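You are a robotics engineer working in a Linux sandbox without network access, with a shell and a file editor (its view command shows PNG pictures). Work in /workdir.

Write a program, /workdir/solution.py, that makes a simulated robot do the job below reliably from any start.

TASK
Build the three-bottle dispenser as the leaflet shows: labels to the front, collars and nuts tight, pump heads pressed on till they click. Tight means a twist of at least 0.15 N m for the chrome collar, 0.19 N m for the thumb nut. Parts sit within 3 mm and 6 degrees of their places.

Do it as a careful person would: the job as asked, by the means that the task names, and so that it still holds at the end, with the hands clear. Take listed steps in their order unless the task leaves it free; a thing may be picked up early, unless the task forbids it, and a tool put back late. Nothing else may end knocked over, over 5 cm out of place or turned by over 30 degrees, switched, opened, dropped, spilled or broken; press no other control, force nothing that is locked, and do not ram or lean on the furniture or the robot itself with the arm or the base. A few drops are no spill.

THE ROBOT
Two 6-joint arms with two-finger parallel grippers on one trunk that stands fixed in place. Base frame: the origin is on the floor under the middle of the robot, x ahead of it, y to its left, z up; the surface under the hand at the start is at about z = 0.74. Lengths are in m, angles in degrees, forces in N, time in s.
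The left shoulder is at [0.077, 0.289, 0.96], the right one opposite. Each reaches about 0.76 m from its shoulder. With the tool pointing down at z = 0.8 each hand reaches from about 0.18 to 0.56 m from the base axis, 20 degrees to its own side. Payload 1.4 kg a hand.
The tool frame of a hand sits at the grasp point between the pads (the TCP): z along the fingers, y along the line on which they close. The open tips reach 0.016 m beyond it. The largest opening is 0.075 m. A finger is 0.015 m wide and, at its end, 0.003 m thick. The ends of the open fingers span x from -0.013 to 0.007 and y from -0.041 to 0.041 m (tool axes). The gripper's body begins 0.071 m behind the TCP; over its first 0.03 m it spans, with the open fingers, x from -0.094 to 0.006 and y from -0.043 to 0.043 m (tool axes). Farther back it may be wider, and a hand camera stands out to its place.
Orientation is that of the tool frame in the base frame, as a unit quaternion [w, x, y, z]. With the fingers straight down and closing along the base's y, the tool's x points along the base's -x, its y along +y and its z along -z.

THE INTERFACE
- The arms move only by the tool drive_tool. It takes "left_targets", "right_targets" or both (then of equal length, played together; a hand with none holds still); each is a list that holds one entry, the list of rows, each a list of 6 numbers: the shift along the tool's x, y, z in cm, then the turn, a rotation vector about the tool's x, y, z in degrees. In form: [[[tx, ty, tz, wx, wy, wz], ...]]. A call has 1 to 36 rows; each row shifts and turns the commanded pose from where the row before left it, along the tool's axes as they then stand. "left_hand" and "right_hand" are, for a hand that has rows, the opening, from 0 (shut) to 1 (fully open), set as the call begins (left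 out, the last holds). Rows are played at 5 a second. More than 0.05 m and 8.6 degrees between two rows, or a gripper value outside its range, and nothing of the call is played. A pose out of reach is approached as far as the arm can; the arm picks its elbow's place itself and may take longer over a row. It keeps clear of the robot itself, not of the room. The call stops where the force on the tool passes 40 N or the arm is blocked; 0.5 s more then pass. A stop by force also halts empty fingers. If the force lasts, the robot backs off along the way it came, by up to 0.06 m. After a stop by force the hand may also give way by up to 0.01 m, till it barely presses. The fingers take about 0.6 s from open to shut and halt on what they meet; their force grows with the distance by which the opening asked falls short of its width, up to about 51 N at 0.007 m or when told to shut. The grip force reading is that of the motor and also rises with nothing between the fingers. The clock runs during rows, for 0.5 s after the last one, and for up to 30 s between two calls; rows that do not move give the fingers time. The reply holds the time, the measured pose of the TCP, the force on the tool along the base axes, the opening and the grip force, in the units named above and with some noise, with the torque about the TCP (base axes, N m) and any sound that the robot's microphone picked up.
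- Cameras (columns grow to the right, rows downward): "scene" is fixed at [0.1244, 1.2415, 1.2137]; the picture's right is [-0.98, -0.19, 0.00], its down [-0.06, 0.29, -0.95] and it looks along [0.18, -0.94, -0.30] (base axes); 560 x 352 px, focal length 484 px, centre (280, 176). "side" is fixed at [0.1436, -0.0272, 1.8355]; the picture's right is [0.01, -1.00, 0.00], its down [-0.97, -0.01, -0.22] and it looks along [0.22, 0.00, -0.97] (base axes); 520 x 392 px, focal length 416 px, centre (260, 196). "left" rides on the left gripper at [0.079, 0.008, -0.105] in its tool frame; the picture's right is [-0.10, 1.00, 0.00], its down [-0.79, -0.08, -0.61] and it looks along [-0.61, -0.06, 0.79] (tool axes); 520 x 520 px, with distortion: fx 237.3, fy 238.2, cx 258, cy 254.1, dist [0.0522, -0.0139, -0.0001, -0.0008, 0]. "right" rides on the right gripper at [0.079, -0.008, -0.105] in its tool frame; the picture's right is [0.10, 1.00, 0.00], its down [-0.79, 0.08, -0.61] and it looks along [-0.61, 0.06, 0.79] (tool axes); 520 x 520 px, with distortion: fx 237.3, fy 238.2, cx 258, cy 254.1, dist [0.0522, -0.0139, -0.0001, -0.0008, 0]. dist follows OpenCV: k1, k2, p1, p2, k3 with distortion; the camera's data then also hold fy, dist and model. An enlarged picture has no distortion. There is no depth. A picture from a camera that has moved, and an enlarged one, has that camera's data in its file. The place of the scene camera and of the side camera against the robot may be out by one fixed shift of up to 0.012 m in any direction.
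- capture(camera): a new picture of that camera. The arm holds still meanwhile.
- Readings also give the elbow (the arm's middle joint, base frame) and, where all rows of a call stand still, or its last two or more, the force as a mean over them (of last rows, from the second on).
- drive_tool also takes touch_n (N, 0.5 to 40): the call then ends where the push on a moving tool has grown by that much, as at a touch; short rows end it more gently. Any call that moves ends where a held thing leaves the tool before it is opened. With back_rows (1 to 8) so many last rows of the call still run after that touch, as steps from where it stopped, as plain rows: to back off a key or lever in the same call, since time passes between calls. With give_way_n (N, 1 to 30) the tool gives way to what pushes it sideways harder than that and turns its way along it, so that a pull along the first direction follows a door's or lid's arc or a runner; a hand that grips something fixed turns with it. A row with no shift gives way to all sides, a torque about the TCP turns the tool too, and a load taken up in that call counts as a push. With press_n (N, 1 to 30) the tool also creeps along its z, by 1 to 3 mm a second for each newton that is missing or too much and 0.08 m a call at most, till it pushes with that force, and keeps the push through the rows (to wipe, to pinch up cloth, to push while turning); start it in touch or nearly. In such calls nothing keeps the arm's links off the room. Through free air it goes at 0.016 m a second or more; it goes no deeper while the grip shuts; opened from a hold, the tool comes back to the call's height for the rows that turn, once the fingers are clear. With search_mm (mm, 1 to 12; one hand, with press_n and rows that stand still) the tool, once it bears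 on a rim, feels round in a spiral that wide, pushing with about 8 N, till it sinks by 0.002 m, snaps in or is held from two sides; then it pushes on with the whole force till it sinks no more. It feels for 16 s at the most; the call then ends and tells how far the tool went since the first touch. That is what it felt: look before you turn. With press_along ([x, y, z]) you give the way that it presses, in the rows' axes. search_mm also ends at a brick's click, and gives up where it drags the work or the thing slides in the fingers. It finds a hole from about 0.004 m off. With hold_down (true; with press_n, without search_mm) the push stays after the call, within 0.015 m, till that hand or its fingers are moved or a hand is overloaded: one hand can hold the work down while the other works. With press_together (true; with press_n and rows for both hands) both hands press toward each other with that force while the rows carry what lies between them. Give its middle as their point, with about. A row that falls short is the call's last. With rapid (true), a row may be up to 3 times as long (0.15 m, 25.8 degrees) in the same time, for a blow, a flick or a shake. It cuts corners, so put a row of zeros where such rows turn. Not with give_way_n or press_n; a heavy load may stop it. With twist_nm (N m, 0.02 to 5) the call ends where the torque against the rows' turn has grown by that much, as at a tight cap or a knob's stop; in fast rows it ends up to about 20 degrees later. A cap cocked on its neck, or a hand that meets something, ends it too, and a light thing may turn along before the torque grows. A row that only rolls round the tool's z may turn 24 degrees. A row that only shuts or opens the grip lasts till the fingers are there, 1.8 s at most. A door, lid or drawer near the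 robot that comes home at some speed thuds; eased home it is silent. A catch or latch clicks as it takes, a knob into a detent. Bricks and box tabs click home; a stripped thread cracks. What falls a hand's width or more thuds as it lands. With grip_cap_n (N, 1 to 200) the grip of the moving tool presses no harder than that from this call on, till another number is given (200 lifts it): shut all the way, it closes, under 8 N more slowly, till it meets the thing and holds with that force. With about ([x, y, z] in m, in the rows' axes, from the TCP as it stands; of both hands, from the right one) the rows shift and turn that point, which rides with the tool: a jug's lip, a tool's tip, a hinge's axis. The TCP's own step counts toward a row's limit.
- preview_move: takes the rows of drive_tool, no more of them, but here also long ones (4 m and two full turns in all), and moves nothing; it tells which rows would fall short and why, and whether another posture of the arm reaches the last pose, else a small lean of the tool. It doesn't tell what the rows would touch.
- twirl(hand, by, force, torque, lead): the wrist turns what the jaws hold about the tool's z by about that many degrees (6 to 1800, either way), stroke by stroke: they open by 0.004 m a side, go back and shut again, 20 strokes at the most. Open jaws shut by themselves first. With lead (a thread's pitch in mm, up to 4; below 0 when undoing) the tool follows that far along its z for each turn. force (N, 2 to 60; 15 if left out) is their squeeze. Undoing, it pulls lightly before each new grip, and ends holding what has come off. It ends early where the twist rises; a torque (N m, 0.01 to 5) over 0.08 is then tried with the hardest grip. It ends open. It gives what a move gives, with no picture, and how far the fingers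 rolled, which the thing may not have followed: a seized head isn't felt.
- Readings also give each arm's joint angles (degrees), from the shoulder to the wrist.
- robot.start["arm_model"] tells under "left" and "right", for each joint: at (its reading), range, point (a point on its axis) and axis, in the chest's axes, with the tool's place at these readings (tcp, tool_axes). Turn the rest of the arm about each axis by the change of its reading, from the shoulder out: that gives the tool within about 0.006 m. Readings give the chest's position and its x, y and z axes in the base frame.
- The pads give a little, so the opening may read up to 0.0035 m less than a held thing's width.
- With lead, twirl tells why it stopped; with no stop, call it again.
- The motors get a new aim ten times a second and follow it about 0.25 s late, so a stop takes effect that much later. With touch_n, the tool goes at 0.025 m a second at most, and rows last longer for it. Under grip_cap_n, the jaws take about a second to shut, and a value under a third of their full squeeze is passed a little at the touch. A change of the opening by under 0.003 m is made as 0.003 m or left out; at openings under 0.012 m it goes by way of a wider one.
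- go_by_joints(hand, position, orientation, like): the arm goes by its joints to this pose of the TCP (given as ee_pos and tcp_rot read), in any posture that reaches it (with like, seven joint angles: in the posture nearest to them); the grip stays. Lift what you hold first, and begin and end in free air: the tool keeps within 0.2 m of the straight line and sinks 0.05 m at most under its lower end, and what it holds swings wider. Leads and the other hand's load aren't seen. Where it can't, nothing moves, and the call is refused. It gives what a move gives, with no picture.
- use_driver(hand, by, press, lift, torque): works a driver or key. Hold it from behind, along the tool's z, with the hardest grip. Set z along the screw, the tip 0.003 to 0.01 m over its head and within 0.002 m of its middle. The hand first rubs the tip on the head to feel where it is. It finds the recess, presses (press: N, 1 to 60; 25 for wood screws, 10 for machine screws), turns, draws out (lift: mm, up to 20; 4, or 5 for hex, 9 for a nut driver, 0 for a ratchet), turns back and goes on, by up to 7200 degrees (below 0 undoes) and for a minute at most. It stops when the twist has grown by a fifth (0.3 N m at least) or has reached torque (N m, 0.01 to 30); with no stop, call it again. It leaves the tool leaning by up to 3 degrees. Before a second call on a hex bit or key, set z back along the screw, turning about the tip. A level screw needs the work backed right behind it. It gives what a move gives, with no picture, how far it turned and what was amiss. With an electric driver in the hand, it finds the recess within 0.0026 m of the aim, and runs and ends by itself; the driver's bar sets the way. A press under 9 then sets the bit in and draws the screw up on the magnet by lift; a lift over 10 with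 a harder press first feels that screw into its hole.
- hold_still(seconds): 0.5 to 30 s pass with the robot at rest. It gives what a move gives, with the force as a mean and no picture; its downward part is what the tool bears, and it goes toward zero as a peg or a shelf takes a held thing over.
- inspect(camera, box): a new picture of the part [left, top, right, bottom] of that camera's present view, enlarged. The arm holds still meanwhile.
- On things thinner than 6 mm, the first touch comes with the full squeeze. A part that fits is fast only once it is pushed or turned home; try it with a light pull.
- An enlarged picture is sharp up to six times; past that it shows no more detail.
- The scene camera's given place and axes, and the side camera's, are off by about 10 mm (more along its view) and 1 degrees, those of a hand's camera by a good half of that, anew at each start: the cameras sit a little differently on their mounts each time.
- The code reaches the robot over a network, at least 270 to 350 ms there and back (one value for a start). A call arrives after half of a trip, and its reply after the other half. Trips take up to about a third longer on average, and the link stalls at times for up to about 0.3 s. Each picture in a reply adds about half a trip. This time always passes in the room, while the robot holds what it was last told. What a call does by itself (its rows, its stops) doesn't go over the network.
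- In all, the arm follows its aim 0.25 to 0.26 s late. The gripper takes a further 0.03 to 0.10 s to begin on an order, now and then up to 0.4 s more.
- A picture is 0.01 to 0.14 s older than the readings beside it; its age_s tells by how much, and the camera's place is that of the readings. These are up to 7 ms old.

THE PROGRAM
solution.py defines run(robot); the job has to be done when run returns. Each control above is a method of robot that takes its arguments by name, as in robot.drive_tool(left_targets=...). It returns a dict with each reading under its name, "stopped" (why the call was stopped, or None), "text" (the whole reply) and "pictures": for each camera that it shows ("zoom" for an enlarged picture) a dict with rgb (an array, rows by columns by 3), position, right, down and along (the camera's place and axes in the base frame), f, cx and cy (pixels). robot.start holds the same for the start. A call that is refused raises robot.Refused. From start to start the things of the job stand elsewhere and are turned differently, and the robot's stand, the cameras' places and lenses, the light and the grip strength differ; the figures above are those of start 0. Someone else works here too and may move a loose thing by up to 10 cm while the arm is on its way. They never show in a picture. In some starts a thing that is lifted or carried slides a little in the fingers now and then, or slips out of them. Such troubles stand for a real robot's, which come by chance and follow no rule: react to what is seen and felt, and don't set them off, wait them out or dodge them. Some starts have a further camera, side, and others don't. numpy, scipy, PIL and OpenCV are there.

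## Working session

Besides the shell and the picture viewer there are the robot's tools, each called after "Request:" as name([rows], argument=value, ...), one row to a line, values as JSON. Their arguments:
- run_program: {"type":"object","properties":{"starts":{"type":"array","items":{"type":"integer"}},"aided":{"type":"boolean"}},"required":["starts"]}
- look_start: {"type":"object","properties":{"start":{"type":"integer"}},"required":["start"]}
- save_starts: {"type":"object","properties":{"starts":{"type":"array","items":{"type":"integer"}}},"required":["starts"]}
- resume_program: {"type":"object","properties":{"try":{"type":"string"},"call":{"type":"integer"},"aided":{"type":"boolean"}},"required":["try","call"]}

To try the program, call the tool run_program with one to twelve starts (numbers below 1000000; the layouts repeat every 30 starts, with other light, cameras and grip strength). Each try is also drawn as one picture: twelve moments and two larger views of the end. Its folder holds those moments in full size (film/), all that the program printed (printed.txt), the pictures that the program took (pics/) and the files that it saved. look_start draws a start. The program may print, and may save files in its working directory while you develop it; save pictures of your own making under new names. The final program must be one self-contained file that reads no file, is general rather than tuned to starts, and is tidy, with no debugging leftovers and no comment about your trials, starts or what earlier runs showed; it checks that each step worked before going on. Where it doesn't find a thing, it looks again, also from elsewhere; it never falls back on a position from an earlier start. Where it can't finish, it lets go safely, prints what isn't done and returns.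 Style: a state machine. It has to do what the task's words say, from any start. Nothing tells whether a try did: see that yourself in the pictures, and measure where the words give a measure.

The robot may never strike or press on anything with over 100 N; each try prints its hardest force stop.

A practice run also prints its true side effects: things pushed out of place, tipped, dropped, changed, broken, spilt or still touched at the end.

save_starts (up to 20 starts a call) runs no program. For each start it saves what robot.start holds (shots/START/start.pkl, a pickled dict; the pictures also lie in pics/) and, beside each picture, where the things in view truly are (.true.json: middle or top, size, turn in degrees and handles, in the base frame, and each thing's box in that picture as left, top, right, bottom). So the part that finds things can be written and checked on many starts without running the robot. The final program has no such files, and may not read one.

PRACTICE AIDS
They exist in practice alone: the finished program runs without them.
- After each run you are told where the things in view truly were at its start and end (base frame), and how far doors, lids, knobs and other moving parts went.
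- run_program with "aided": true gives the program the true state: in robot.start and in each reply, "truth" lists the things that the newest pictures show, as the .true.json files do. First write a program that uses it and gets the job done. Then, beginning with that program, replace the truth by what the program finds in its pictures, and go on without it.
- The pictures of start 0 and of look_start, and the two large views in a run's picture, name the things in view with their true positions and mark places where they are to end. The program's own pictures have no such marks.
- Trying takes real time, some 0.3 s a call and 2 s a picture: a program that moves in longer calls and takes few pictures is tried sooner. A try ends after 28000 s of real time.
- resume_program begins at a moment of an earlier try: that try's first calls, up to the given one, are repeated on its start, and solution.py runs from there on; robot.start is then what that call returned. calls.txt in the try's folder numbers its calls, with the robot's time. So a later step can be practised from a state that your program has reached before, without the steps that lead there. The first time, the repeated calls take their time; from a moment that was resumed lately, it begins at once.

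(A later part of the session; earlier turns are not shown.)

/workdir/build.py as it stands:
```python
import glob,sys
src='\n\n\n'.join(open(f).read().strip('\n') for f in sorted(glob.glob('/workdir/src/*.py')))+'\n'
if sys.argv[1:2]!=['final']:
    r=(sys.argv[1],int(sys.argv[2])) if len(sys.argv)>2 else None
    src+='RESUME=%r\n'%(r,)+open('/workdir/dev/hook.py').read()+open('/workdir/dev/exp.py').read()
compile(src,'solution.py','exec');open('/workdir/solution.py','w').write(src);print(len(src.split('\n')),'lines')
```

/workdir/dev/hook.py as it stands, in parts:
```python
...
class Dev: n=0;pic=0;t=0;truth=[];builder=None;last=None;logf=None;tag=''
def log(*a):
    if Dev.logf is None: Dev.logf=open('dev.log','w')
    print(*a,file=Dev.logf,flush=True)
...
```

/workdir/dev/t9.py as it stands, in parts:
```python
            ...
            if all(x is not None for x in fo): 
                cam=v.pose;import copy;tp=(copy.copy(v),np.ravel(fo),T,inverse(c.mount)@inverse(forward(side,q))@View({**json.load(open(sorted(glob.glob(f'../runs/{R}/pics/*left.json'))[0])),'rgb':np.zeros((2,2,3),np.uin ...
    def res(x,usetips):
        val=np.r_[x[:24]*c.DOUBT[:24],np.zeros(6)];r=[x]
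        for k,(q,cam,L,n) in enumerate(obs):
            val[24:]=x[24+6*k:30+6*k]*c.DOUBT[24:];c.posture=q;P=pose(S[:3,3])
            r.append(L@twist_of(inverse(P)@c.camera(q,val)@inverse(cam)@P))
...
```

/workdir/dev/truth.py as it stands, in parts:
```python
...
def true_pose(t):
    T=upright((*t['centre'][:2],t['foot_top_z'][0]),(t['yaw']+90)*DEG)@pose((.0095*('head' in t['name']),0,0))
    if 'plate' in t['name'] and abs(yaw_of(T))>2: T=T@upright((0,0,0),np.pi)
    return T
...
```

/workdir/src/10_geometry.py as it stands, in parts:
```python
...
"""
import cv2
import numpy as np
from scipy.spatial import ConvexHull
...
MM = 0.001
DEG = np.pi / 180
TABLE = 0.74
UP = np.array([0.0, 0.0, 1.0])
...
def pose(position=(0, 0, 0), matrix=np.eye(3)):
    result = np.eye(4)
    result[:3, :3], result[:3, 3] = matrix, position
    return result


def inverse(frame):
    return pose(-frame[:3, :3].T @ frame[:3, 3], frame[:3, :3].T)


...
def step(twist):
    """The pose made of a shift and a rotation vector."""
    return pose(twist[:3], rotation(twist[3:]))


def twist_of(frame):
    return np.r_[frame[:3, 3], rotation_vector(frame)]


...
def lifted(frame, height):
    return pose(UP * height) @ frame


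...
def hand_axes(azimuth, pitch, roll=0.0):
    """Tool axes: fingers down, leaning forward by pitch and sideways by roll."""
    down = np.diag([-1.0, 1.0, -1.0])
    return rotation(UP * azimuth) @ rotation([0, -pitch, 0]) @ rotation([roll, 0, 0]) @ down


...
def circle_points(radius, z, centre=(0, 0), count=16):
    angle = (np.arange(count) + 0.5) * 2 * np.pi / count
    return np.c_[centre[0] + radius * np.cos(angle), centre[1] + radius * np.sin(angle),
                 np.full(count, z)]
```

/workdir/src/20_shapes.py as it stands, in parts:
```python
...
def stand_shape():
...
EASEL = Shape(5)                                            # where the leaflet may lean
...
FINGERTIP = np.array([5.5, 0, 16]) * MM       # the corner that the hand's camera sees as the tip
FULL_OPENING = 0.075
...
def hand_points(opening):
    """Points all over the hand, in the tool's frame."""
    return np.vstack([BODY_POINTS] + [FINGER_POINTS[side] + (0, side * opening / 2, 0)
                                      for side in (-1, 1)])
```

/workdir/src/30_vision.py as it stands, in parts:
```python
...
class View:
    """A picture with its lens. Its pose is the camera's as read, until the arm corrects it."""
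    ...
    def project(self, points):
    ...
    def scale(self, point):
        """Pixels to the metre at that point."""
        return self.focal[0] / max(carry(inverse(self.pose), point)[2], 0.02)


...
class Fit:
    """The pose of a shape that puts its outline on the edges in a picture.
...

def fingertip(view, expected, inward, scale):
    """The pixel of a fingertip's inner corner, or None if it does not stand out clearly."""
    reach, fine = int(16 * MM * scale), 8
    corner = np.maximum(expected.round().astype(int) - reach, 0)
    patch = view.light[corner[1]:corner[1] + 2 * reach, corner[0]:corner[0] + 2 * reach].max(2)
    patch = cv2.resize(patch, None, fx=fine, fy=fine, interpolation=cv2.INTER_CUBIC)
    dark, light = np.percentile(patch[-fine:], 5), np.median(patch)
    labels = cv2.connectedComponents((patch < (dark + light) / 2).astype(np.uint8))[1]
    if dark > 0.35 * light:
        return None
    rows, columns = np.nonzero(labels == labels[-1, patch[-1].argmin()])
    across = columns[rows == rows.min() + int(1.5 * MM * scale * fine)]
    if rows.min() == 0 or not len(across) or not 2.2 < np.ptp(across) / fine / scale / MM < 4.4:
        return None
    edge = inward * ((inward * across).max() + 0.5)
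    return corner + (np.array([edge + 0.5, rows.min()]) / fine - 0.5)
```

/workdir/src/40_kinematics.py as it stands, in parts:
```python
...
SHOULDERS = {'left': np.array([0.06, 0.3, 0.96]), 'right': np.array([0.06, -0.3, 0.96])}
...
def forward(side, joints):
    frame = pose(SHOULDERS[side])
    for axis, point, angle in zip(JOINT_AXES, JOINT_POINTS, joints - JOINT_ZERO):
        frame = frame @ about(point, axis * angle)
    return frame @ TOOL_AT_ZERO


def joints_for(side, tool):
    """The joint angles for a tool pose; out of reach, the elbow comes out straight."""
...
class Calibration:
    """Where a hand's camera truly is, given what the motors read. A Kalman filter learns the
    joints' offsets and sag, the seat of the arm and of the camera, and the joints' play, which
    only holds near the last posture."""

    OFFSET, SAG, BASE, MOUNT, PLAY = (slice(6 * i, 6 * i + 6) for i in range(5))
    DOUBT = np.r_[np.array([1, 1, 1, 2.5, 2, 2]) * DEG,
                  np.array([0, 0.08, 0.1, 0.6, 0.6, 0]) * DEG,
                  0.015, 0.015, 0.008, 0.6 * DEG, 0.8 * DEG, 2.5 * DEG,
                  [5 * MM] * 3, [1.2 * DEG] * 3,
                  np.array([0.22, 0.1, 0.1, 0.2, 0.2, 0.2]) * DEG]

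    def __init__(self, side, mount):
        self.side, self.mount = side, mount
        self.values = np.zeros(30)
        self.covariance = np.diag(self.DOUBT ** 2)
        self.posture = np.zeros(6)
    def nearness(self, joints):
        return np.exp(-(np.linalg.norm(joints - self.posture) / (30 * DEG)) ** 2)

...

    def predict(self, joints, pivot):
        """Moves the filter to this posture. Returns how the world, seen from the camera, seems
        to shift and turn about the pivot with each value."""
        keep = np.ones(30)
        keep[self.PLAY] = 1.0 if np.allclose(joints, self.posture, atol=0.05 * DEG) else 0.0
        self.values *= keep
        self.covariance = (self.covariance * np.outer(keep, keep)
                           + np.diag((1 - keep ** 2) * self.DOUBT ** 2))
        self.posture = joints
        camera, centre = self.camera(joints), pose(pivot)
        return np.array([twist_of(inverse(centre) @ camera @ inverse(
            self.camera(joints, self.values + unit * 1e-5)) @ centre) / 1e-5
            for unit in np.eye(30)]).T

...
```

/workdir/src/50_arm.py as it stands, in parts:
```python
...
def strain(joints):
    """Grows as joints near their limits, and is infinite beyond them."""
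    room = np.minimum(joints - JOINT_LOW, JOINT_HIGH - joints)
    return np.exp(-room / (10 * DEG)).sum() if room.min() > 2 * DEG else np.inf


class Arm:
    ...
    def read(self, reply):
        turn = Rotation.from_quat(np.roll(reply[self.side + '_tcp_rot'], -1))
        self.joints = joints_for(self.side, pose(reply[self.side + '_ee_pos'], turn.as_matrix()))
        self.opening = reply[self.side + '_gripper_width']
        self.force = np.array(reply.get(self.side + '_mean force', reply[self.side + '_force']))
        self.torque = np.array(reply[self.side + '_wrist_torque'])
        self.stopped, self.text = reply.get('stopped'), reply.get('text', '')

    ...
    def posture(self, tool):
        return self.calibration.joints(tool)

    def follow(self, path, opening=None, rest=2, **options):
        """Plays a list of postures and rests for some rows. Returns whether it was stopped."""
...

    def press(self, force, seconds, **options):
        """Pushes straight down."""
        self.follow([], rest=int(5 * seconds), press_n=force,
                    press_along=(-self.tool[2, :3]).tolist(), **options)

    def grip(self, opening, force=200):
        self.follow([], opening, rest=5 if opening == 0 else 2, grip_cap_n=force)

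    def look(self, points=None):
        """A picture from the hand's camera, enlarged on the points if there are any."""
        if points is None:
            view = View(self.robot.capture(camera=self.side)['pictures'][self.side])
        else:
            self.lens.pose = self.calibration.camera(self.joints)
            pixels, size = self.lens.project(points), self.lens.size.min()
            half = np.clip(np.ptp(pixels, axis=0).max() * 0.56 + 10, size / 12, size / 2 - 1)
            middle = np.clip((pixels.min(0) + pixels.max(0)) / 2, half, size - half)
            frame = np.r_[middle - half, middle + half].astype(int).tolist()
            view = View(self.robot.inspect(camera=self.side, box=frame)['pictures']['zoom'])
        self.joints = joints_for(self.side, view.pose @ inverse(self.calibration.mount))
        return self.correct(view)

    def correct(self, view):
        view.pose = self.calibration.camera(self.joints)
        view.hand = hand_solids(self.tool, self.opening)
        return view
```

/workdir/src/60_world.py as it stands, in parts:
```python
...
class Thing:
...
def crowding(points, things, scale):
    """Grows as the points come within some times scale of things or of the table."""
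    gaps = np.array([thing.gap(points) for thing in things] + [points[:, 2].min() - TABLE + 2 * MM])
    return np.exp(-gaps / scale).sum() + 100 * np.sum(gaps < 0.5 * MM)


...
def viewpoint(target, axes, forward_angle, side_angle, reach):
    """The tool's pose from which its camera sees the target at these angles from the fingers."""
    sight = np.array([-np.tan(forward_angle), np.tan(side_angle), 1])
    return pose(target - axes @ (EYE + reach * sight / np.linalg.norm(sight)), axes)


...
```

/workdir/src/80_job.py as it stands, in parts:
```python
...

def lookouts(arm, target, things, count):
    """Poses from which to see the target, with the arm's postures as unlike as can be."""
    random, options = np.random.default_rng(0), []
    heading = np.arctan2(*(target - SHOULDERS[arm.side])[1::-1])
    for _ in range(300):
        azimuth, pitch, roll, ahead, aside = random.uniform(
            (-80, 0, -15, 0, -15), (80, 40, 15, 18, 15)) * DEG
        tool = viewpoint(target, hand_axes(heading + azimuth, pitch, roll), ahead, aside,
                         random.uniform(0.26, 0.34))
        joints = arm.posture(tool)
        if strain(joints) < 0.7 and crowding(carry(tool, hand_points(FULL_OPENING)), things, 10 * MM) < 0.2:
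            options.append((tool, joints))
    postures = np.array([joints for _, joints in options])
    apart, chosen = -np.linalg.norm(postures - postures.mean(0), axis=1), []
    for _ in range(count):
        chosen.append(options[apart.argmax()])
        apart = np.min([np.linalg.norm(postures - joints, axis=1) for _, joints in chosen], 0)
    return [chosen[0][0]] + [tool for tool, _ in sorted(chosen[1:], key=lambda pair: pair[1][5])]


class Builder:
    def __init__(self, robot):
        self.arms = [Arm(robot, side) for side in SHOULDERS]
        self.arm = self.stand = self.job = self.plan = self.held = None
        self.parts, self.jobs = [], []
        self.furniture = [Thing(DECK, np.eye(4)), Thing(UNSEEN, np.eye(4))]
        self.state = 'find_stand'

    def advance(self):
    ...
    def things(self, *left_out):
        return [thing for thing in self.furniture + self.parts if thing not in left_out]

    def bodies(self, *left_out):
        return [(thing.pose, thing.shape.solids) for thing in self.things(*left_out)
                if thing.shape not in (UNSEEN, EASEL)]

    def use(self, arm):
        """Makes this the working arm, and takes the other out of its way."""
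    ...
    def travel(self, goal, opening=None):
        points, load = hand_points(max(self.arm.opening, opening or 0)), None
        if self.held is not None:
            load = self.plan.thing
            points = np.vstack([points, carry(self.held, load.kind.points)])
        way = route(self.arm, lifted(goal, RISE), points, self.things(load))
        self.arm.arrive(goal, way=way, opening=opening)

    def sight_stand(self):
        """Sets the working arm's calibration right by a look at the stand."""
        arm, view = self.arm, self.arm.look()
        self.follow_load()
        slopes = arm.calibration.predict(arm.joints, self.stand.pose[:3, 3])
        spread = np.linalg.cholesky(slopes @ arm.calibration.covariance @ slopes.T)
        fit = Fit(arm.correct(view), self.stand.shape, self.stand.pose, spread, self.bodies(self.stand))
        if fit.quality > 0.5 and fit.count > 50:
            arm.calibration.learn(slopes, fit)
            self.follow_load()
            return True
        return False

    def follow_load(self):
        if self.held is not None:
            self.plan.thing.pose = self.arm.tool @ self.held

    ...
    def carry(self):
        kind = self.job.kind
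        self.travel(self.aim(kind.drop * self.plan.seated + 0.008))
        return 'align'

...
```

```bash
cd /workdir
python3 - <<'E'
def sub(f,a,b):
    s=open(f).read();assert a in s,(f,a);open(f,'w').write(s.replace(a,b))
f='src/40_kinematics.py'
s=open(f).read()
a=s.index("    def predict(self")
s=s[:a]+'''    def moved_to(self, joints):
        """A copy for a look from this posture, where the play is unknown again."""
        moved, keep = copy.copy(self), np.ones(30)
        keep[self.PLAY] = 0
        moved.values, moved.posture = self.values * keep, joints
        moved.covariance = (self.covariance * np.outer(keep, keep)
                            + np.diag((1 - keep) * self.DOUBT ** 2))
        return moved

    def slopes(self, pivot):
        """How the world seems to shift, and to turn about the pivot, with each value."""
        camera, centre = self.camera(self.posture), pose(pivot)
        return np.array([twist_of(inverse(centre) @ camera @ inverse(
            self.camera(self.posture, self.values + unit * 1e-5)) @ centre) / 1e-5
            for unit in np.eye(30)]).T

    def learn(self, slopes, twist, information):
        expected = slopes @ self.covariance @ slopes.T
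        gain = self.covariance @ slopes.T @ np.linalg.inv(expected)
        left = np.linalg.inv(np.linalg.inv(expected) + information)
        self.values = self.values + gain @ twist
        self.covariance = self.covariance - gain @ (expected - left) @ gain.T

    def learn_fingertips(self, views, opening):
        """Sets the camera right against the fingers. They stand still in these pictures while
        what lies behind them changes. Returns whether they were made out."""
        view, light = views[0], np.max([view.light.max(2) for view in views], 0)
        tips = np.array([(FINGERTIP + (0, opening / 2, 0)) * (1, side, 1) for side in (-1, 1)])

        def expected(values):
            view.pose = self.mount @ step(values[self.MOUNT])
            return view.project(tips).ravel()

        found = [fingertip(light, pixel, inward, view.scale(tips[0]))
                 for pixel, inward in zip(expected(self.values).reshape(2, 2), (1, -1))]
        if any(pixel is None for pixel in found):
            return False
        slopes = np.array([expected(self.values + unit * 1e-5) - expected(self.values)
                           for unit in np.eye(30)]).T / 1e-5
        gain = self.covariance @ slopes.T @ np.linalg.inv(
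            slopes @ self.covariance @ slopes.T + np.eye(4) * (0.15 * MM * view.scale(tips[0])) ** 2)
        self.values = self.values + gain @ (np.ravel(found) - expected(self.values))
        self.covariance = self.covariance - gain @ slopes @ self.covariance
        return True
'''
s=s.replace("0.015, 0.015, 0.008, 0.6 * DEG, 0.8 * DEG, 2.5 * DEG","0.03, 0.03, 0.008, 0.6 * DEG, 0.8 * DEG, 3 * DEG").replace("/ (30 * DEG)) ** 2)","/ (40 * DEG)) ** 2)")
open(f,'w').write(s)
sub('src/10_geometry.py','import cv2\n','import copy\nimport itertools\n\nimport cv2\n')
sub('src/30_vision.py','def fingertip(view, expected','def fingertip(light, expected')
sub('src/30_vision.py','''    patch = view.light[corner[1]:corner[1] + 2 * reach, corner[0]:corner[0] + 2 * reach].max(2)
''','''    patch = light[corner[1]:corner[1] + 2 * reach, corner[0]:corner[0] + 2 * reach]
''')
sub('src/30_vision.py','''    dark, light = np.percentile(patch[-fine:], 5), np.median(patch)
    labels = cv2.connectedComponents((patch < (dark + light) / 2).astype(np.uint8))[1]
    if dark > 0.35 * light:
        return None
''','''    dark, bright = np.percentile(patch[-fine:], 5), np.median(patch)
    labels = cv2.connectedComponents((patch < (dark + bright) / 2).astype(np.uint8))[1]
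''')
sub('src/30_vision.py','not 2.2 < np.ptp(across) / fine / scale / MM < 4.4','not 3.2 < np.ptp(across) / fine / scale / MM < 5')
f='src/50_arm.py'
s=open(f).read()
a=s.index("    def press(self");b=s.index("    def grip(self")
s=s[:a]+'''    def press(self, force, seconds, **options):
        """Pushes straight down."""
        lower = forward(self.side, self.posture(lifted(self.tool, -0.03)))
        way = carry(inverse(forward(self.side, self.joints)), lower[:3, 3])
        self.follow([], rest=int(5 * seconds), press_n=force,
                    press_along=(way / np.linalg.norm(way)).tolist(), **options)

'''+s[b:]
a=s.index("    def look(self");b=s.index("    def correct(self")
s=s[:a]+'''    def window(self, points):
        """The square of the camera's picture that holds these points."""
        self.lens.pose = self.calibration.camera(self.joints)
        pixels, size = self.lens.project(points), self.lens.size.min()
        half = np.clip(np.ptp(pixels, axis=0).max() * 0.56 + 10, size / 12, size / 2 - 1)
        middle = np.clip((pixels.min(0) + pixels.max(0)) / 2, half, size - half)
        return np.r_[middle - half, middle + half].astype(int).tolist()

    def look(self, points=None, window=None):
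        """A picture from the hand's camera: all of it, or enlarged on the points or the window."""
        if points is None and window is None:
            view = View(self.robot.capture(camera=self.side)['pictures'][self.side])
        else:
            reply = self.robot.inspect(camera=self.side, box=window or self.window(points))
            view = View(reply['pictures']['zoom'])
        self.joints = joints_for(self.side, view.pose @ inverse(self.calibration.mount))
        return self.correct(view)

'''+s[b:]
open(f,'w').write(s)
f='src/80_job.py'
s=open(f).read()
a=s.index("def lookouts(");b=s.index("class Builder")
s=s[:a]+'''def lookouts(arm, target, things, count, reach=0.3, pitch=40, seed=0):
    """Poses from which to see the target, with the arm's postures as unlike as can be."""
    random, options = np.random.default_rng(seed), []
    heading = np.arctan2(*(target - SHOULDERS[arm.side])[1::-1])
    for _ in range(300):
        azimuth, lean, roll, ahead, aside = random.uniform(
            (-80, 0, -15, 0, -15), (80, pitch, 15, 18, 15)) * DEG
        tool = viewpoint(target, hand_axes(heading + azimuth, lean, roll), ahead, aside,
                         reach + random.uniform(-0.04, 0.04))
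        joints = arm.posture(tool)
        if strain(joints) < 0.7 and crowding(carry(tool, OPEN_HAND), things, 10 * MM) < 0.2:
            options.append((tool, joints))
    if not options:
        return []
    postures = np.array([joints for _, joints in options])
    apart, chosen = -np.linalg.norm(postures - postures.mean(0), axis=1), []
    for _ in range(count):
        chosen.append(options[apart.argmax()])
        apart = np.min([np.linalg.norm(postures - joints, axis=1) for _, joints in chosen], 0)
    return [chosen[0][0]] + [tool for tool, _ in sorted(chosen[1:], key=lambda pair: pair[1][5])]


'''+s[b:]
a=s.index("    def sight_stand(self");b=s.index("    def follow_load(self")
s=s[:a]+'''    def sight_stand(self):
        """Sets the working arm's calibration right by a look at the stand."""
        arm, view, stand = self.arm, self.arm.look(), self.stand
        self.follow_load()
        trial = arm.calibration.moved_to(arm.joints)
        slopes, view.pose = trial.slopes(stand.pose[:3, 3]), trial.camera(arm.joints)
        spread = np.linalg.cholesky(slopes @ trial.covariance @ slopes.T)
        fit = Fit(view, stand.shape, stand.pose, spread, self.bodies(stand))
        if fit.quality < 0.6 or fit.count < 40:
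            return False
        trial.learn(slopes, fit.twist, fit.information)
        arm.calibration = trial
        self.follow_load()
        return True

'''+s[b:]
open(f,'w').write(s)
open('src/20_shapes.py','a').write('\n\n\nOPEN_HAND = hand_points(FULL_OPENING)\n')
E
cat > dev/exp.py <<'E'
def x_calibrate(self):
    for arm in self.arms:
        self.use(arm)
        for tool in lookouts(arm,np.array([.45,0,TABLE]),self.things(),1,reach=.38,pitch=20):
            self.travel(tool,FULL_OPENING);Dev.tag='overview';arm.look()
        window=arm.window(carry(arm.tool, FINGERTIP + [(0, -0.05, 0), (0, 0.05, 0)]));views=[]
        for tool in lookouts(arm, carry(self.stand.pose, UP * 0.03), self.things(), 7):
            self.travel(tool, FULL_OPENING);Dev.tag='lookout';self.sight_stand();Dev.tag='tips';views.append(arm.look(window=window))
        arm.calibration.learn_fingertips(views,arm.opening)
    for y in (-.4,-.2,0,.2,.4):
        for x in (-.11,.08):
            tg=carry(self.stand.pose,(x,y,0));arm=self.arms[int(tg[1]<0)];self.use(arm)
            T=lookouts(arm,tg,self.things(),1,reach=.32,pitch=20)
            if not T: log('NO LOOKOUT',x,y);continue
            self.travel(T[0],FULL_OPENING);Dev.tag='tile';arm.look(tg+circle_points(.14,.02))
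    return None
Builder.calibrate=x_calibrate
def truth_stand(s):
    t=[t for t in Dev.truth if 'stand' in t['name']]
    if not t:
        for a in s.arms: a.look();t+=[t for t in Dev.truth if 'stand' in t['name']]
    if not t:
        a=s.arms[0];s.use(a);s.travel(lookouts(a,np.array([.45,0,TABLE]),s.things(),1,reach=.38,pitch=20)[0]);a.look();t=[t for t in Dev.truth if 'stand' in t['name']]
    s.stand=Thing(stand_shape(),true_pose(t[0]));s.furniture+=[s.stand,Thing(EASEL,s.stand.pose)];return 'calibrate'
Builder.find_stand=truth_stand
def experiment(b): return False
E
python3 build.py
```

```text
1386 lines
```

Request:
run_program(starts=[2,5,6,7,8,9,10,11], aided=true)

```text
start 2: the program ran to its end; ended at 155 s after 73 calls; force stops 0; side effects: none; picture: runs/019_start2/film.png
truly, at the start (base frame, m): square shampoo bottle middle [0.543, 0.327, 0.789], turned -37.0 degrees; white pump middle [0.65, -0.202, 0.795], turned -90.0 degrees; square body wash bottle middle [0.533, 0.407, 0.789], turned 22.0 degrees; white pump middle [0.65, -0.25, 0.795], turned -90.0 degrees; square hand soap bottle middle [0.556, 0.236, 0.789], turned -55.0 degrees; white pump middle [0.65, -0.298, 0.795], turned -90.0 degrees; locking plate middle [0.63, 0.35, 0.754], turned -90.0 degrees; chrome collar middle [0.534, -0.186, 0.747], turned -35.0 degrees; pump head middle [0.376, -0.049, 0.75], turned -92.0 degrees; chrome collar middle [0.454, -0.281, 0.747], turned -60.0 degrees; pump head middle [0.43, -0.157, 0.75], turned -127.0 degrees; chrome collar middle [0.575, -0.281, 0.747], turned -106.0 degrees; pump head middle [0.477, -0.345, 0.75], turned -71.0 degrees; thumb nut middle [0.38, -0.245, 0.747], turned -122.0 degrees; thumb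 nut middle [0.384, -0.302, 0.747], turned 48.0 degrees
truly, at the end (base frame, m): square shampoo bottle middle [0.543, 0.327, 0.789], turned -37.0 degrees; white pump middle [0.65, -0.202, 0.795], turned -90.0 degrees; square body wash bottle middle [0.533, 0.407, 0.789], turned 22.0 degrees; white pump middle [0.65, -0.25, 0.795], turned -90.0 degrees; square hand soap bottle middle [0.556, 0.236, 0.789], turned -55.0 degrees; white pump middle [0.65, -0.298, 0.795], turned -90.0 degrees; locking plate middle [0.63, 0.35, 0.754], turned -90.0 degrees; chrome collar middle [0.534, -0.186, 0.747], turned -35.0 degrees; pump head middle [0.376, -0.049, 0.75], turned -92.0 degrees; chrome collar middle [0.454, -0.281, 0.747], turned -60.0 degrees; pump head middle [0.43, -0.157, 0.75], turned -127.0 degrees; chrome collar middle [0.575, -0.281, 0.747], turned -106.0 degrees; pump head middle [0.477, -0.345, 0.75], turned -71.0 degrees; thumb nut middle [0.38, -0.245, 0.747], turned -122.0 degrees; thumb nut middle [0.384, -0.302, 0.747], turned 48.0 degrees; dispenser stand middle [0.52, 0.05, 0.795], turned -90.0 degrees
calls 73 time 154.6 real 130

start 5: the program ran to its end; ended at 155 s after 69 calls; force stops 0; side effects: none; picture: runs/019_start5/film.png
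truly, at the start (base frame, m): square shampoo bottle middle [0.266, 0.308, 0.789], turned -63.0 degrees; white pump middle [0.55, -0.202, 0.795], turned -90.0 degrees; square body wash bottle middle [0.375, 0.461, 0.789], turned -126.0 degrees; white pump middle [0.55, -0.25, 0.795], turned -90.0 degrees; square hand soap bottle middle [0.357, 0.249, 0.789], turned -155.0 degrees; white pump middle [0.55, -0.298, 0.795], turned -90.0 degrees; locking plate middle [0.53, 0.35, 0.754], turned -90.0 degrees; chrome collar middle [0.529, -0.091, 0.747], turned -58.0 degrees; pump head middle [0.381, -0.164, 0.75], turned 9.0 degrees; chrome collar middle [0.448, -0.168, 0.747], turned -3.0 degrees; pump head middle [0.398, -0.255, 0.75], turned 85.0 degrees; chrome collar middle [0.488, -0.269, 0.747], turned -63.0 degrees; pump head middle [0.385, -0.355, 0.75], turned -93.0 degrees; thumb nut middle [0.3, -0.121, 0.747], turned 15.0 degrees; thumb nut middle [0.333, -0.172, 0.747], turned -95.0 degrees; dispenser stand middle [0.42, 0.05, 0.795], turned -90.0 degrees
truly, at the end (base frame, m): square shampoo bottle middle [0.266, 0.308, 0.789], turned -63.0 degrees; white pump middle [0.55, -0.202, 0.795], turned -90.0 degrees; square body wash bottle middle [0.375, 0.461, 0.789], turned -126.0 degrees; white pump middle [0.55, -0.25, 0.795], turned -90.0 degrees; square hand soap bottle middle [0.357, 0.249, 0.789], turned -155.0 degrees; white pump middle [0.55, -0.298, 0.795], turned -90.0 degrees; locking plate middle [0.53, 0.35, 0.754], turned -90.0 degrees; chrome collar middle [0.529, -0.091, 0.747], turned -58.0 degrees; pump head middle [0.381, -0.164, 0.75], turned 9.0 degrees; chrome collar middle [0.448, -0.168, 0.747], turned -3.0 degrees; pump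 head middle [0.398, -0.255, 0.75], turned 85.0 degrees; chrome collar middle [0.488, -0.269, 0.747], turned -63.0 degrees; pump head middle [0.385, -0.355, 0.75], turned -93.0 degrees; thumb nut middle [0.3, -0.121, 0.747], turned 15.0 degrees; thumb nut middle [0.333, -0.172, 0.747], turned -95.0 degrees; dispenser leaflet middle [0.705, 0.169, 0.873], turned -80.0 degrees
calls 69 time 154.1 real 127

start 6: the program ran to its end; ended at 150 s after 69 calls; force stops 0; side effects: none; picture: runs/019_start6/film.png
truly, at the start (base frame, m): square shampoo bottle middle [0.393, 0.313, 0.789], turned 104.0 degrees; white pump middle [0.5, -0.252, 0.795], turned -90.0 degrees; square body wash bottle middle [0.238, 0.406, 0.789], turned -81.0 degrees; white pump middle [0.5, -0.3, 0.795], turned -90.0 degrees; square hand soap bottle middle [0.214, 0.234, 0.789], turned -102.0 degrees; white pump middle [0.5, -0.348, 0.795], turned -90.0 degrees; locking plate middle [0.48, 0.3, 0.754], turned -90.0 degrees; chrome collar middle [0.28, -0.243, 0.747], turned -79.0 degrees; pump head middle [0.46, -0.175, 0.75], turned -145.0 degrees; chrome collar middle [0.316, -0.326, 0.747], turned 23.0 degrees; pump head middle [0.292, -0.16, 0.75], turned -43.0 degrees; chrome collar middle [0.414, -0.393, 0.747], turned -115.0 degrees; pump head middle [0.234, -0.352, 0.75], turned -45.0 degrees; thumb nut middle [0.222, -0.266, 0.747], turned -22.0 degrees; thumb nut middle [0.206, -0.209, 0.747], turned -100.0 degrees; dispenser stand middle [0.37, 0.0, 0.795], turned -90.0 degrees
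truly, at the end (base frame, m): square shampoo bottle middle [0.393, 0.313, 0.789], turned 104.0 degrees; white pump middle [0.5, -0.252, 0.795], turned -90.0 degrees; square body wash bottle middle [0.238, 0.406, 0.789], turned -81.0 degrees; white pump middle [0.5, -0.3, 0.795], turned -90.0 degrees; square hand soap bottle middle [0.214, 0.234, 0.789], turned -102.0 degrees; white pump middle [0.5, -0.348, 0.795], turned -90.0 degrees; locking plate middle [0.48, 0.3, 0.754], turned -90.0 degrees; chrome collar middle [0.28, -0.243, 0.747], turned -79.0 degrees; pump head middle [0.46, -0.175, 0.75], turned -145.0 degrees; chrome collar middle [0.316, -0.326, 0.747], turned 23.0 degrees; pump head middle [0.292, -0.16, 0.75], turned -43.0 degrees; chrome collar middle [0.414, -0.393, 0.747], turned -115.0 degrees; pump head middle [0.234, -0.352, 0.75], turned -45.0 degrees; thumb nut middle [0.222, -0.266, 0.747], turned -22.0 degrees; thumb nut middle [0.206, -0.209, 0.747], turned -100.0 degrees; dispenser stand middle [0.37, 0.0, 0.795], turned -90.0 degrees
calls 69 time 149.3 real 122

start 7: the program ran to its end; ended at 152 s after 69 calls; force stops 0; side effects: none; picture: runs/019_start7/film.png
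truly, at the start (base frame, m): square shampoo bottle middle [0.324, 0.174, 0.789], turned -56.0 degrees; white pump middle [0.6, -0.252, 0.795], turned -90.0 degrees; square body wash bottle middle [0.32, 0.376, 0.789], turned 123.0 degrees; white pump middle [0.6, -0.3, 0.795], turned -90.0 degrees; square hand soap bottle middle [0.451, 0.255, 0.789], turned -101.0 degrees; white pump middle [0.6, -0.348, 0.795], turned -90.0 degrees; locking plate middle [0.581, 0.296, 0.754], turned -90.0 degrees; chrome collar middle [0.533, -0.222, 0.747], turned -90.0 degrees; pump head middle [0.333, -0.124, 0.75], turned -135.0 degrees; chrome collar middle [0.43, -0.211, 0.747], turned -100.0 degrees; pump head middle [0.36, -0.245, 0.75], turned -101.0 degrees; chrome collar middle [0.442, -0.382, 0.747], turned 28.0 degrees; pump head middle [0.426, -0.304, 0.75], turned -107.0 degrees; thumb nut middle [0.349, -0.191, 0.747], turned -116.0 degrees; thumb nut middle [0.307, -0.353, 0.747], turned -106.0 degrees; dispenser stand middle [0.47, 0.0, 0.795], turned -90.0 degrees
truly, at the end (base frame, m): square shampoo bottle middle [0.324, 0.174, 0.789], turned -56.0 degrees; white pump middle [0.6, -0.252, 0.795], turned -90.0 degrees; square body wash bottle middle [0.32, 0.376, 0.789], turned 123.0 degrees; white pump middle [0.6, -0.3, 0.795], turned -90.0 degrees; square hand soap bottle middle [0.451, 0.255, 0.789], turned -101.0 degrees; white pump middle [0.6, -0.348, 0.795], turned -90.0 degrees; locking plate middle [0.581, 0.296, 0.754], turned -90.0 degrees; chrome collar middle [0.533, -0.222, 0.747], turned -90.0 degrees; pump head middle [0.333, -0.124, 0.75], turned -135.0 degrees; chrome collar middle [0.43, -0.211, 0.747], turned -100.0 degrees;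 pump head middle [0.36, -0.245, 0.75], turned -101.0 degrees; chrome collar middle [0.442, -0.382, 0.747], turned 28.0 degrees; pump head middle [0.426, -0.304, 0.75], turned -107.0 degrees; thumb nut middle [0.349, -0.191, 0.747], turned -116.0 degrees; thumb nut middle [0.307, -0.353, 0.747], turned -106.0 degrees; dispenser stand middle [0.47, 0.0, 0.795], turned -90.0 degrees
calls 69 time 151.0 real 121

start 8: the program ran to its end; ended at 152 s after 69 calls; force stops 0; side effects: none; picture: runs/019_start8/film.png
truly, at the start (base frame, m): square shampoo bottle middle [0.341, 0.284, 0.789], turned -66.0 degrees; white pump middle [0.6, -0.202, 0.795], turned -90.0 degrees; square body wash bottle middle [0.345, 0.494, 0.789], turned 120.0 degrees; white pump middle [0.6, -0.25, 0.795], turned -90.0 degrees; square hand soap bottle middle [0.387, 0.14, 0.789], turned 4.0 degrees; white pump middle [0.6, -0.298, 0.795], turned -90.0 degrees; locking plate middle [0.58, 0.35, 0.754], turned -90.0 degrees; chrome collar middle [0.623, -0.064, 0.747], turned -69.0 degrees; pump head middle [0.419, -0.165, 0.75], turned -96.0 degrees; chrome collar middle [0.509, -0.217, 0.747], turned -83.0 degrees; pump head middle [0.436, -0.23, 0.75], turned -82.0 degrees; chrome collar middle [0.488, -0.304, 0.747], turned 132.0 degrees; pump head middle [0.419, -0.302, 0.75], turned -80.0 degrees; thumb nut middle [0.315, -0.144, 0.747], turned -115.0 degrees; thumb nut middle [0.354, -0.27, 0.747], turned -81.0 degrees; dispenser stand middle [0.47, 0.05, 0.795], turned -90.0 degrees
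truly, at the end (base frame, m): square shampoo bottle middle [0.341, 0.284, 0.789], turned -66.0 degrees; white pump middle [0.6, -0.202, 0.795], turned -90.0 degrees; square body wash bottle middle [0.345, 0.494, 0.789], turned 120.0 degrees; white pump middle [0.6, -0.25, 0.795], turned -90.0 degrees; square hand soap bottle middle [0.387, 0.14, 0.789], turned 4.0 degrees; white pump middle [0.6, -0.298, 0.795], turned -90.0 degrees; locking plate middle [0.58, 0.35, 0.754], turned -90.0 degrees; chrome collar middle [0.623, -0.064, 0.747], turned -69.0 degrees; pump head middle [0.419, -0.165, 0.75], turned -96.0 degrees; chrome collar middle [0.509, -0.217, 0.747], turned -83.0 degrees; pump head middle [0.436, -0.23, 0.75], turned -82.0 degrees; chrome collar middle [0.488, -0.304, 0.747], turned 132.0 degrees; pump head middle [0.419, -0.302, 0.75], turned -80.0 degrees; thumb nut middle [0.315, -0.144, 0.747], turned -115.0 degrees; thumb nut middle [0.354, -0.27, 0.747], turned -81.0 degrees; dispenser stand middle [0.47, 0.05, 0.795], turned -90.0 degrees
calls 69 time 151.6 real 125

start 9: the program ran to its end; ended at 156 s after 69 calls; force stops 0; side effects: none; picture: runs/019_start9/film.png
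truly, at the start (base frame, m): square shampoo bottle middle [0.24, 0.319, 0.789], turned 133.0 degrees; white pump middle [0.5, -0.152, 0.795], turned -90.0 degrees; square body wash bottle middle [0.28, 0.532, 0.789], turned 157.0 degrees; white pump middle [0.5, -0.2, 0.795], turned -90.0 degrees; square hand soap bottle middle [0.346, 0.297, 0.789], turned -80.0 degrees; white pump middle [0.5, -0.248, 0.795], turned -90.0 degrees; locking plate middle [0.48, 0.4, 0.754], turned -90.0 degrees; chrome collar middle [0.399, -0.125, 0.747], turned -81.0 degrees; pump head middle [0.321, -0.081, 0.75], turned -107.0 degrees; chrome collar middle [0.471, -0.085, 0.747], turned -114.0 degrees; pump head middle [0.315, -0.209, 0.75], turned 147.0 degrees; chrome collar middle [0.377, -0.238, 0.747], turned 32.0 degrees; pump head middle [0.273, -0.304, 0.75], turned -78.0 degrees; thumb nut middle [0.211, -0.029, 0.747], turned -105.0 degrees; thumb nut middle [0.229, -0.191, 0.747], turned -90.0 degrees; dispenser stand middle [0.37, 0.1, 0.795], turned -90.0 degrees
truly, at the end (base frame, m): square shampoo bottle middle [0.24, 0.319, 0.789], turned 133.0 degrees; white pump middle [0.5, -0.152, 0.795], turned -90.0 degrees; square body wash bottle middle [0.28, 0.532, 0.789], turned 157.0 degrees; white pump middle [0.5, -0.2, 0.795], turned -90.0 degrees; square hand soap bottle middle [0.346, 0.297, 0.789], turned -80.0 degrees; white pump middle [0.5, -0.248, 0.795], turned -90.0 degrees; locking plate middle [0.48, 0.4, 0.754], turned -90.0 degrees; chrome collar middle [0.399, -0.125, 0.747], turned -81.0 degrees; pump head middle [0.321, -0.081, 0.75], turned -107.0 degrees; chrome collar middle [0.471, -0.085, 0.747], turned -114.0 degrees; pump head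 middle [0.315, -0.209, 0.75], turned 147.0 degrees; chrome collar middle [0.377, -0.238, 0.747], turned 32.0 degrees; pump head middle [0.273, -0.304, 0.75], turned -78.0 degrees; thumb nut middle [0.211, -0.029, 0.747], turned -105.0 degrees; thumb nut middle [0.229, -0.191, 0.747], turned -90.0 degrees; dispenser stand middle [0.37, 0.1, 0.795], turned -90.0 degrees
calls 69 time 154.9 real 122

start 10: the program ran to its end; ended at 158 s after 69 calls; force stops 0; side effects: none; picture: runs/019_start10/film.png
truly, at the start (base frame, m): square shampoo bottle middle [0.342, 0.262, 0.789], turned -61.0 degrees; white pump middle [0.6, -0.252, 0.795], turned -90.0 degrees; square body wash bottle middle [0.42, 0.293, 0.789], turned 5.0 degrees; white pump middle [0.6, -0.3, 0.795], turned -90.0 degrees; square hand soap bottle middle [0.479, 0.193, 0.789], turned -87.0 degrees; white pump middle [0.6, -0.348, 0.795], turned -90.0 degrees; locking plate middle [0.581, 0.298, 0.754], turned -88.0 degrees; chrome collar middle [0.499, -0.186, 0.747], turned 37.0 degrees; pump head middle [0.426, -0.208, 0.75], turned -113.0 degrees; chrome collar middle [0.49, -0.313, 0.747], turned -96.0 degrees; pump head middle [0.344, -0.294, 0.75], turned -61.0 degrees; chrome collar middle [0.536, -0.37, 0.747], turned -55.0 degrees; pump head middle [0.367, -0.4, 0.75], turned -68.0 degrees; thumb nut middle [0.338, -0.128, 0.747], turned -52.0 degrees; thumb nut middle [0.331, -0.189, 0.747], turned 2.0 degrees; dispenser stand middle [0.47, 0.0, 0.795], turned -90.0 degrees
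truly, at the end (base frame, m): square shampoo bottle middle [0.342, 0.262, 0.789], turned -61.0 degrees; white pump middle [0.6, -0.252, 0.795], turned -90.0 degrees; square body wash bottle middle [0.42, 0.293, 0.789], turned 5.0 degrees; white pump middle [0.6, -0.3, 0.795], turned -90.0 degrees; square hand soap bottle middle [0.479, 0.193, 0.789], turned -87.0 degrees; white pump middle [0.6, -0.348, 0.795], turned -90.0 degrees; locking plate middle [0.581, 0.298, 0.754], turned -88.0 degrees; chrome collar middle [0.499, -0.186, 0.747], turned 37.0 degrees; pump head middle [0.426, -0.208, 0.75], turned -113.0 degrees; chrome collar middle [0.49, -0.313, 0.747], turned -96.0 degrees; pump head middle [0.344, -0.294, 0.75], turned -61.0 degrees; chrome collar middle [0.536, -0.37, 0.747], turned -55.0 degrees; pump head middle [0.367, -0.4, 0.75], turned -68.0 degrees; thumb nut middle [0.338, -0.128, 0.747], turned -52.0 degrees; thumb nut middle [0.331, -0.189, 0.747], turned 2.0 degrees; dispenser stand middle [0.47, 0.0, 0.795], turned -90.0 degrees
calls 69 time 157.1 real 126

start 11: the program ran to its end; ended at 149 s after 69 calls; force stops 0; side effects: none; picture: runs/019_start11/film.png
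truly, at the start (base frame, m): square shampoo bottle middle [0.428, 0.334, 0.789], turned -76.0 degrees; white pump middle [0.6, -0.202, 0.795], turned -90.0 degrees; square body wash bottle middle [0.347, 0.447, 0.789], turned -41.0 degrees; white pump middle [0.6, -0.25, 0.795], turned -90.0 degrees; square hand soap bottle middle [0.475, 0.242, 0.789], turned 175.0 degrees; white pump middle [0.6, -0.298, 0.795], turned -90.0 degrees; locking plate middle [0.58, 0.35, 0.754], turned -90.0 degrees; chrome collar middle [0.533, -0.188, 0.747], turned -114.0 degrees; pump head middle [0.402, -0.16, 0.75], turned -117.0 degrees; chrome collar middle [0.561, -0.124, 0.747], turned 115.0 degrees; pump head middle [0.443, -0.254, 0.75], turned -84.0 degrees; chrome collar middle [0.548, -0.289, 0.747], turned -92.0 degrees; pump head middle [0.435, -0.369, 0.75], turned 135.0 degrees; thumb nut middle [0.314, -0.193, 0.747], turned -98.0 degrees; thumb nut middle [0.363, -0.266, 0.747], turned -35.0 degrees; dispenser stand middle [0.47, 0.05, 0.795], turned -90.0 degrees
truly, at the end (base frame, m): square shampoo bottle middle [0.428, 0.334, 0.789], turned -76.0 degrees; white pump middle [0.6, -0.202, 0.795], turned -90.0 degrees; square body wash bottle middle [0.347, 0.447, 0.789], turned -41.0 degrees; white pump middle [0.6, -0.25, 0.795], turned -90.0 degrees; square hand soap bottle middle [0.475, 0.242, 0.789], turned 175.0 degrees; white pump middle [0.6, -0.298, 0.795], turned -90.0 degrees; locking plate middle [0.58, 0.35, 0.754], turned -90.0 degrees; chrome collar middle [0.533, -0.188, 0.747], turned -114.0 degrees; pump head middle [0.402, -0.16, 0.75], turned -117.0 degrees; chrome collar middle [0.561, -0.124, 0.747], turned 115.0 degrees; pump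 head middle [0.443, -0.254, 0.75], turned -84.0 degrees; chrome collar middle [0.548, -0.289, 0.747], turned -92.0 degrees; pump head middle [0.435, -0.369, 0.75], turned 135.0 degrees; thumb nut middle [0.314, -0.193, 0.747], turned -98.0 degrees; thumb nut middle [0.363, -0.266, 0.747], turned -35.0 degrees; dispenser stand middle [0.47, 0.05, 0.795], turned -90.0 degrees
calls 69 time 148.8 real 123
```

```bash
cd /workdir && ls && wc -l src/*.py dev/*.py && cat build.py
```

```text
build.py
dev
mont.py
pics
runs
shots
solution.py
src
start0
  150 src/10_geometry.py
  176 src/20_shapes.py
  193 src/30_vision.py
  134 src/40_kinematics.py
  115 src/50_arm.py
  100 src/60_world.py
  125 src/70_plan.py
  257 src/80_job.py
   42 dev/dims.py
   26 dev/exp.py
  104 dev/hook.py
   66 dev/kin0.py
   22 dev/lib.py
   72 dev/t1.py
   11 dev/t10.py
   15 dev/t11.py
   16 dev/t2.py
   19 dev/t3.py
   18 dev/t4.py
   29 dev/t5.py
   22 dev/t6.py
   18 dev/t7.py
   23 dev/t8.py
   39 dev/t9.py
   14 dev/truth.py
   67 dev/vis0.py
 1873 total
import glob,sys
src='\n\n\n'.join(open(f).read().strip('\n') for f in sorted(glob.glob('/workdir/src/*.py')))+'\n'
if sys.argv[1:2]!=['final']:
    r=(sys.argv[1],int(sys.argv[2])) if len(sys.argv)>2 else None
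    src+='RESUME=%r\n'%(r,)+open('/workdir/dev/hook.py').read()+open('/workdir/dev/exp.py').read()
compile(src,'solution.py','exec');open('/workdir/solution.py','w').write(src);print(len(src.split('\n')),'lines')
```

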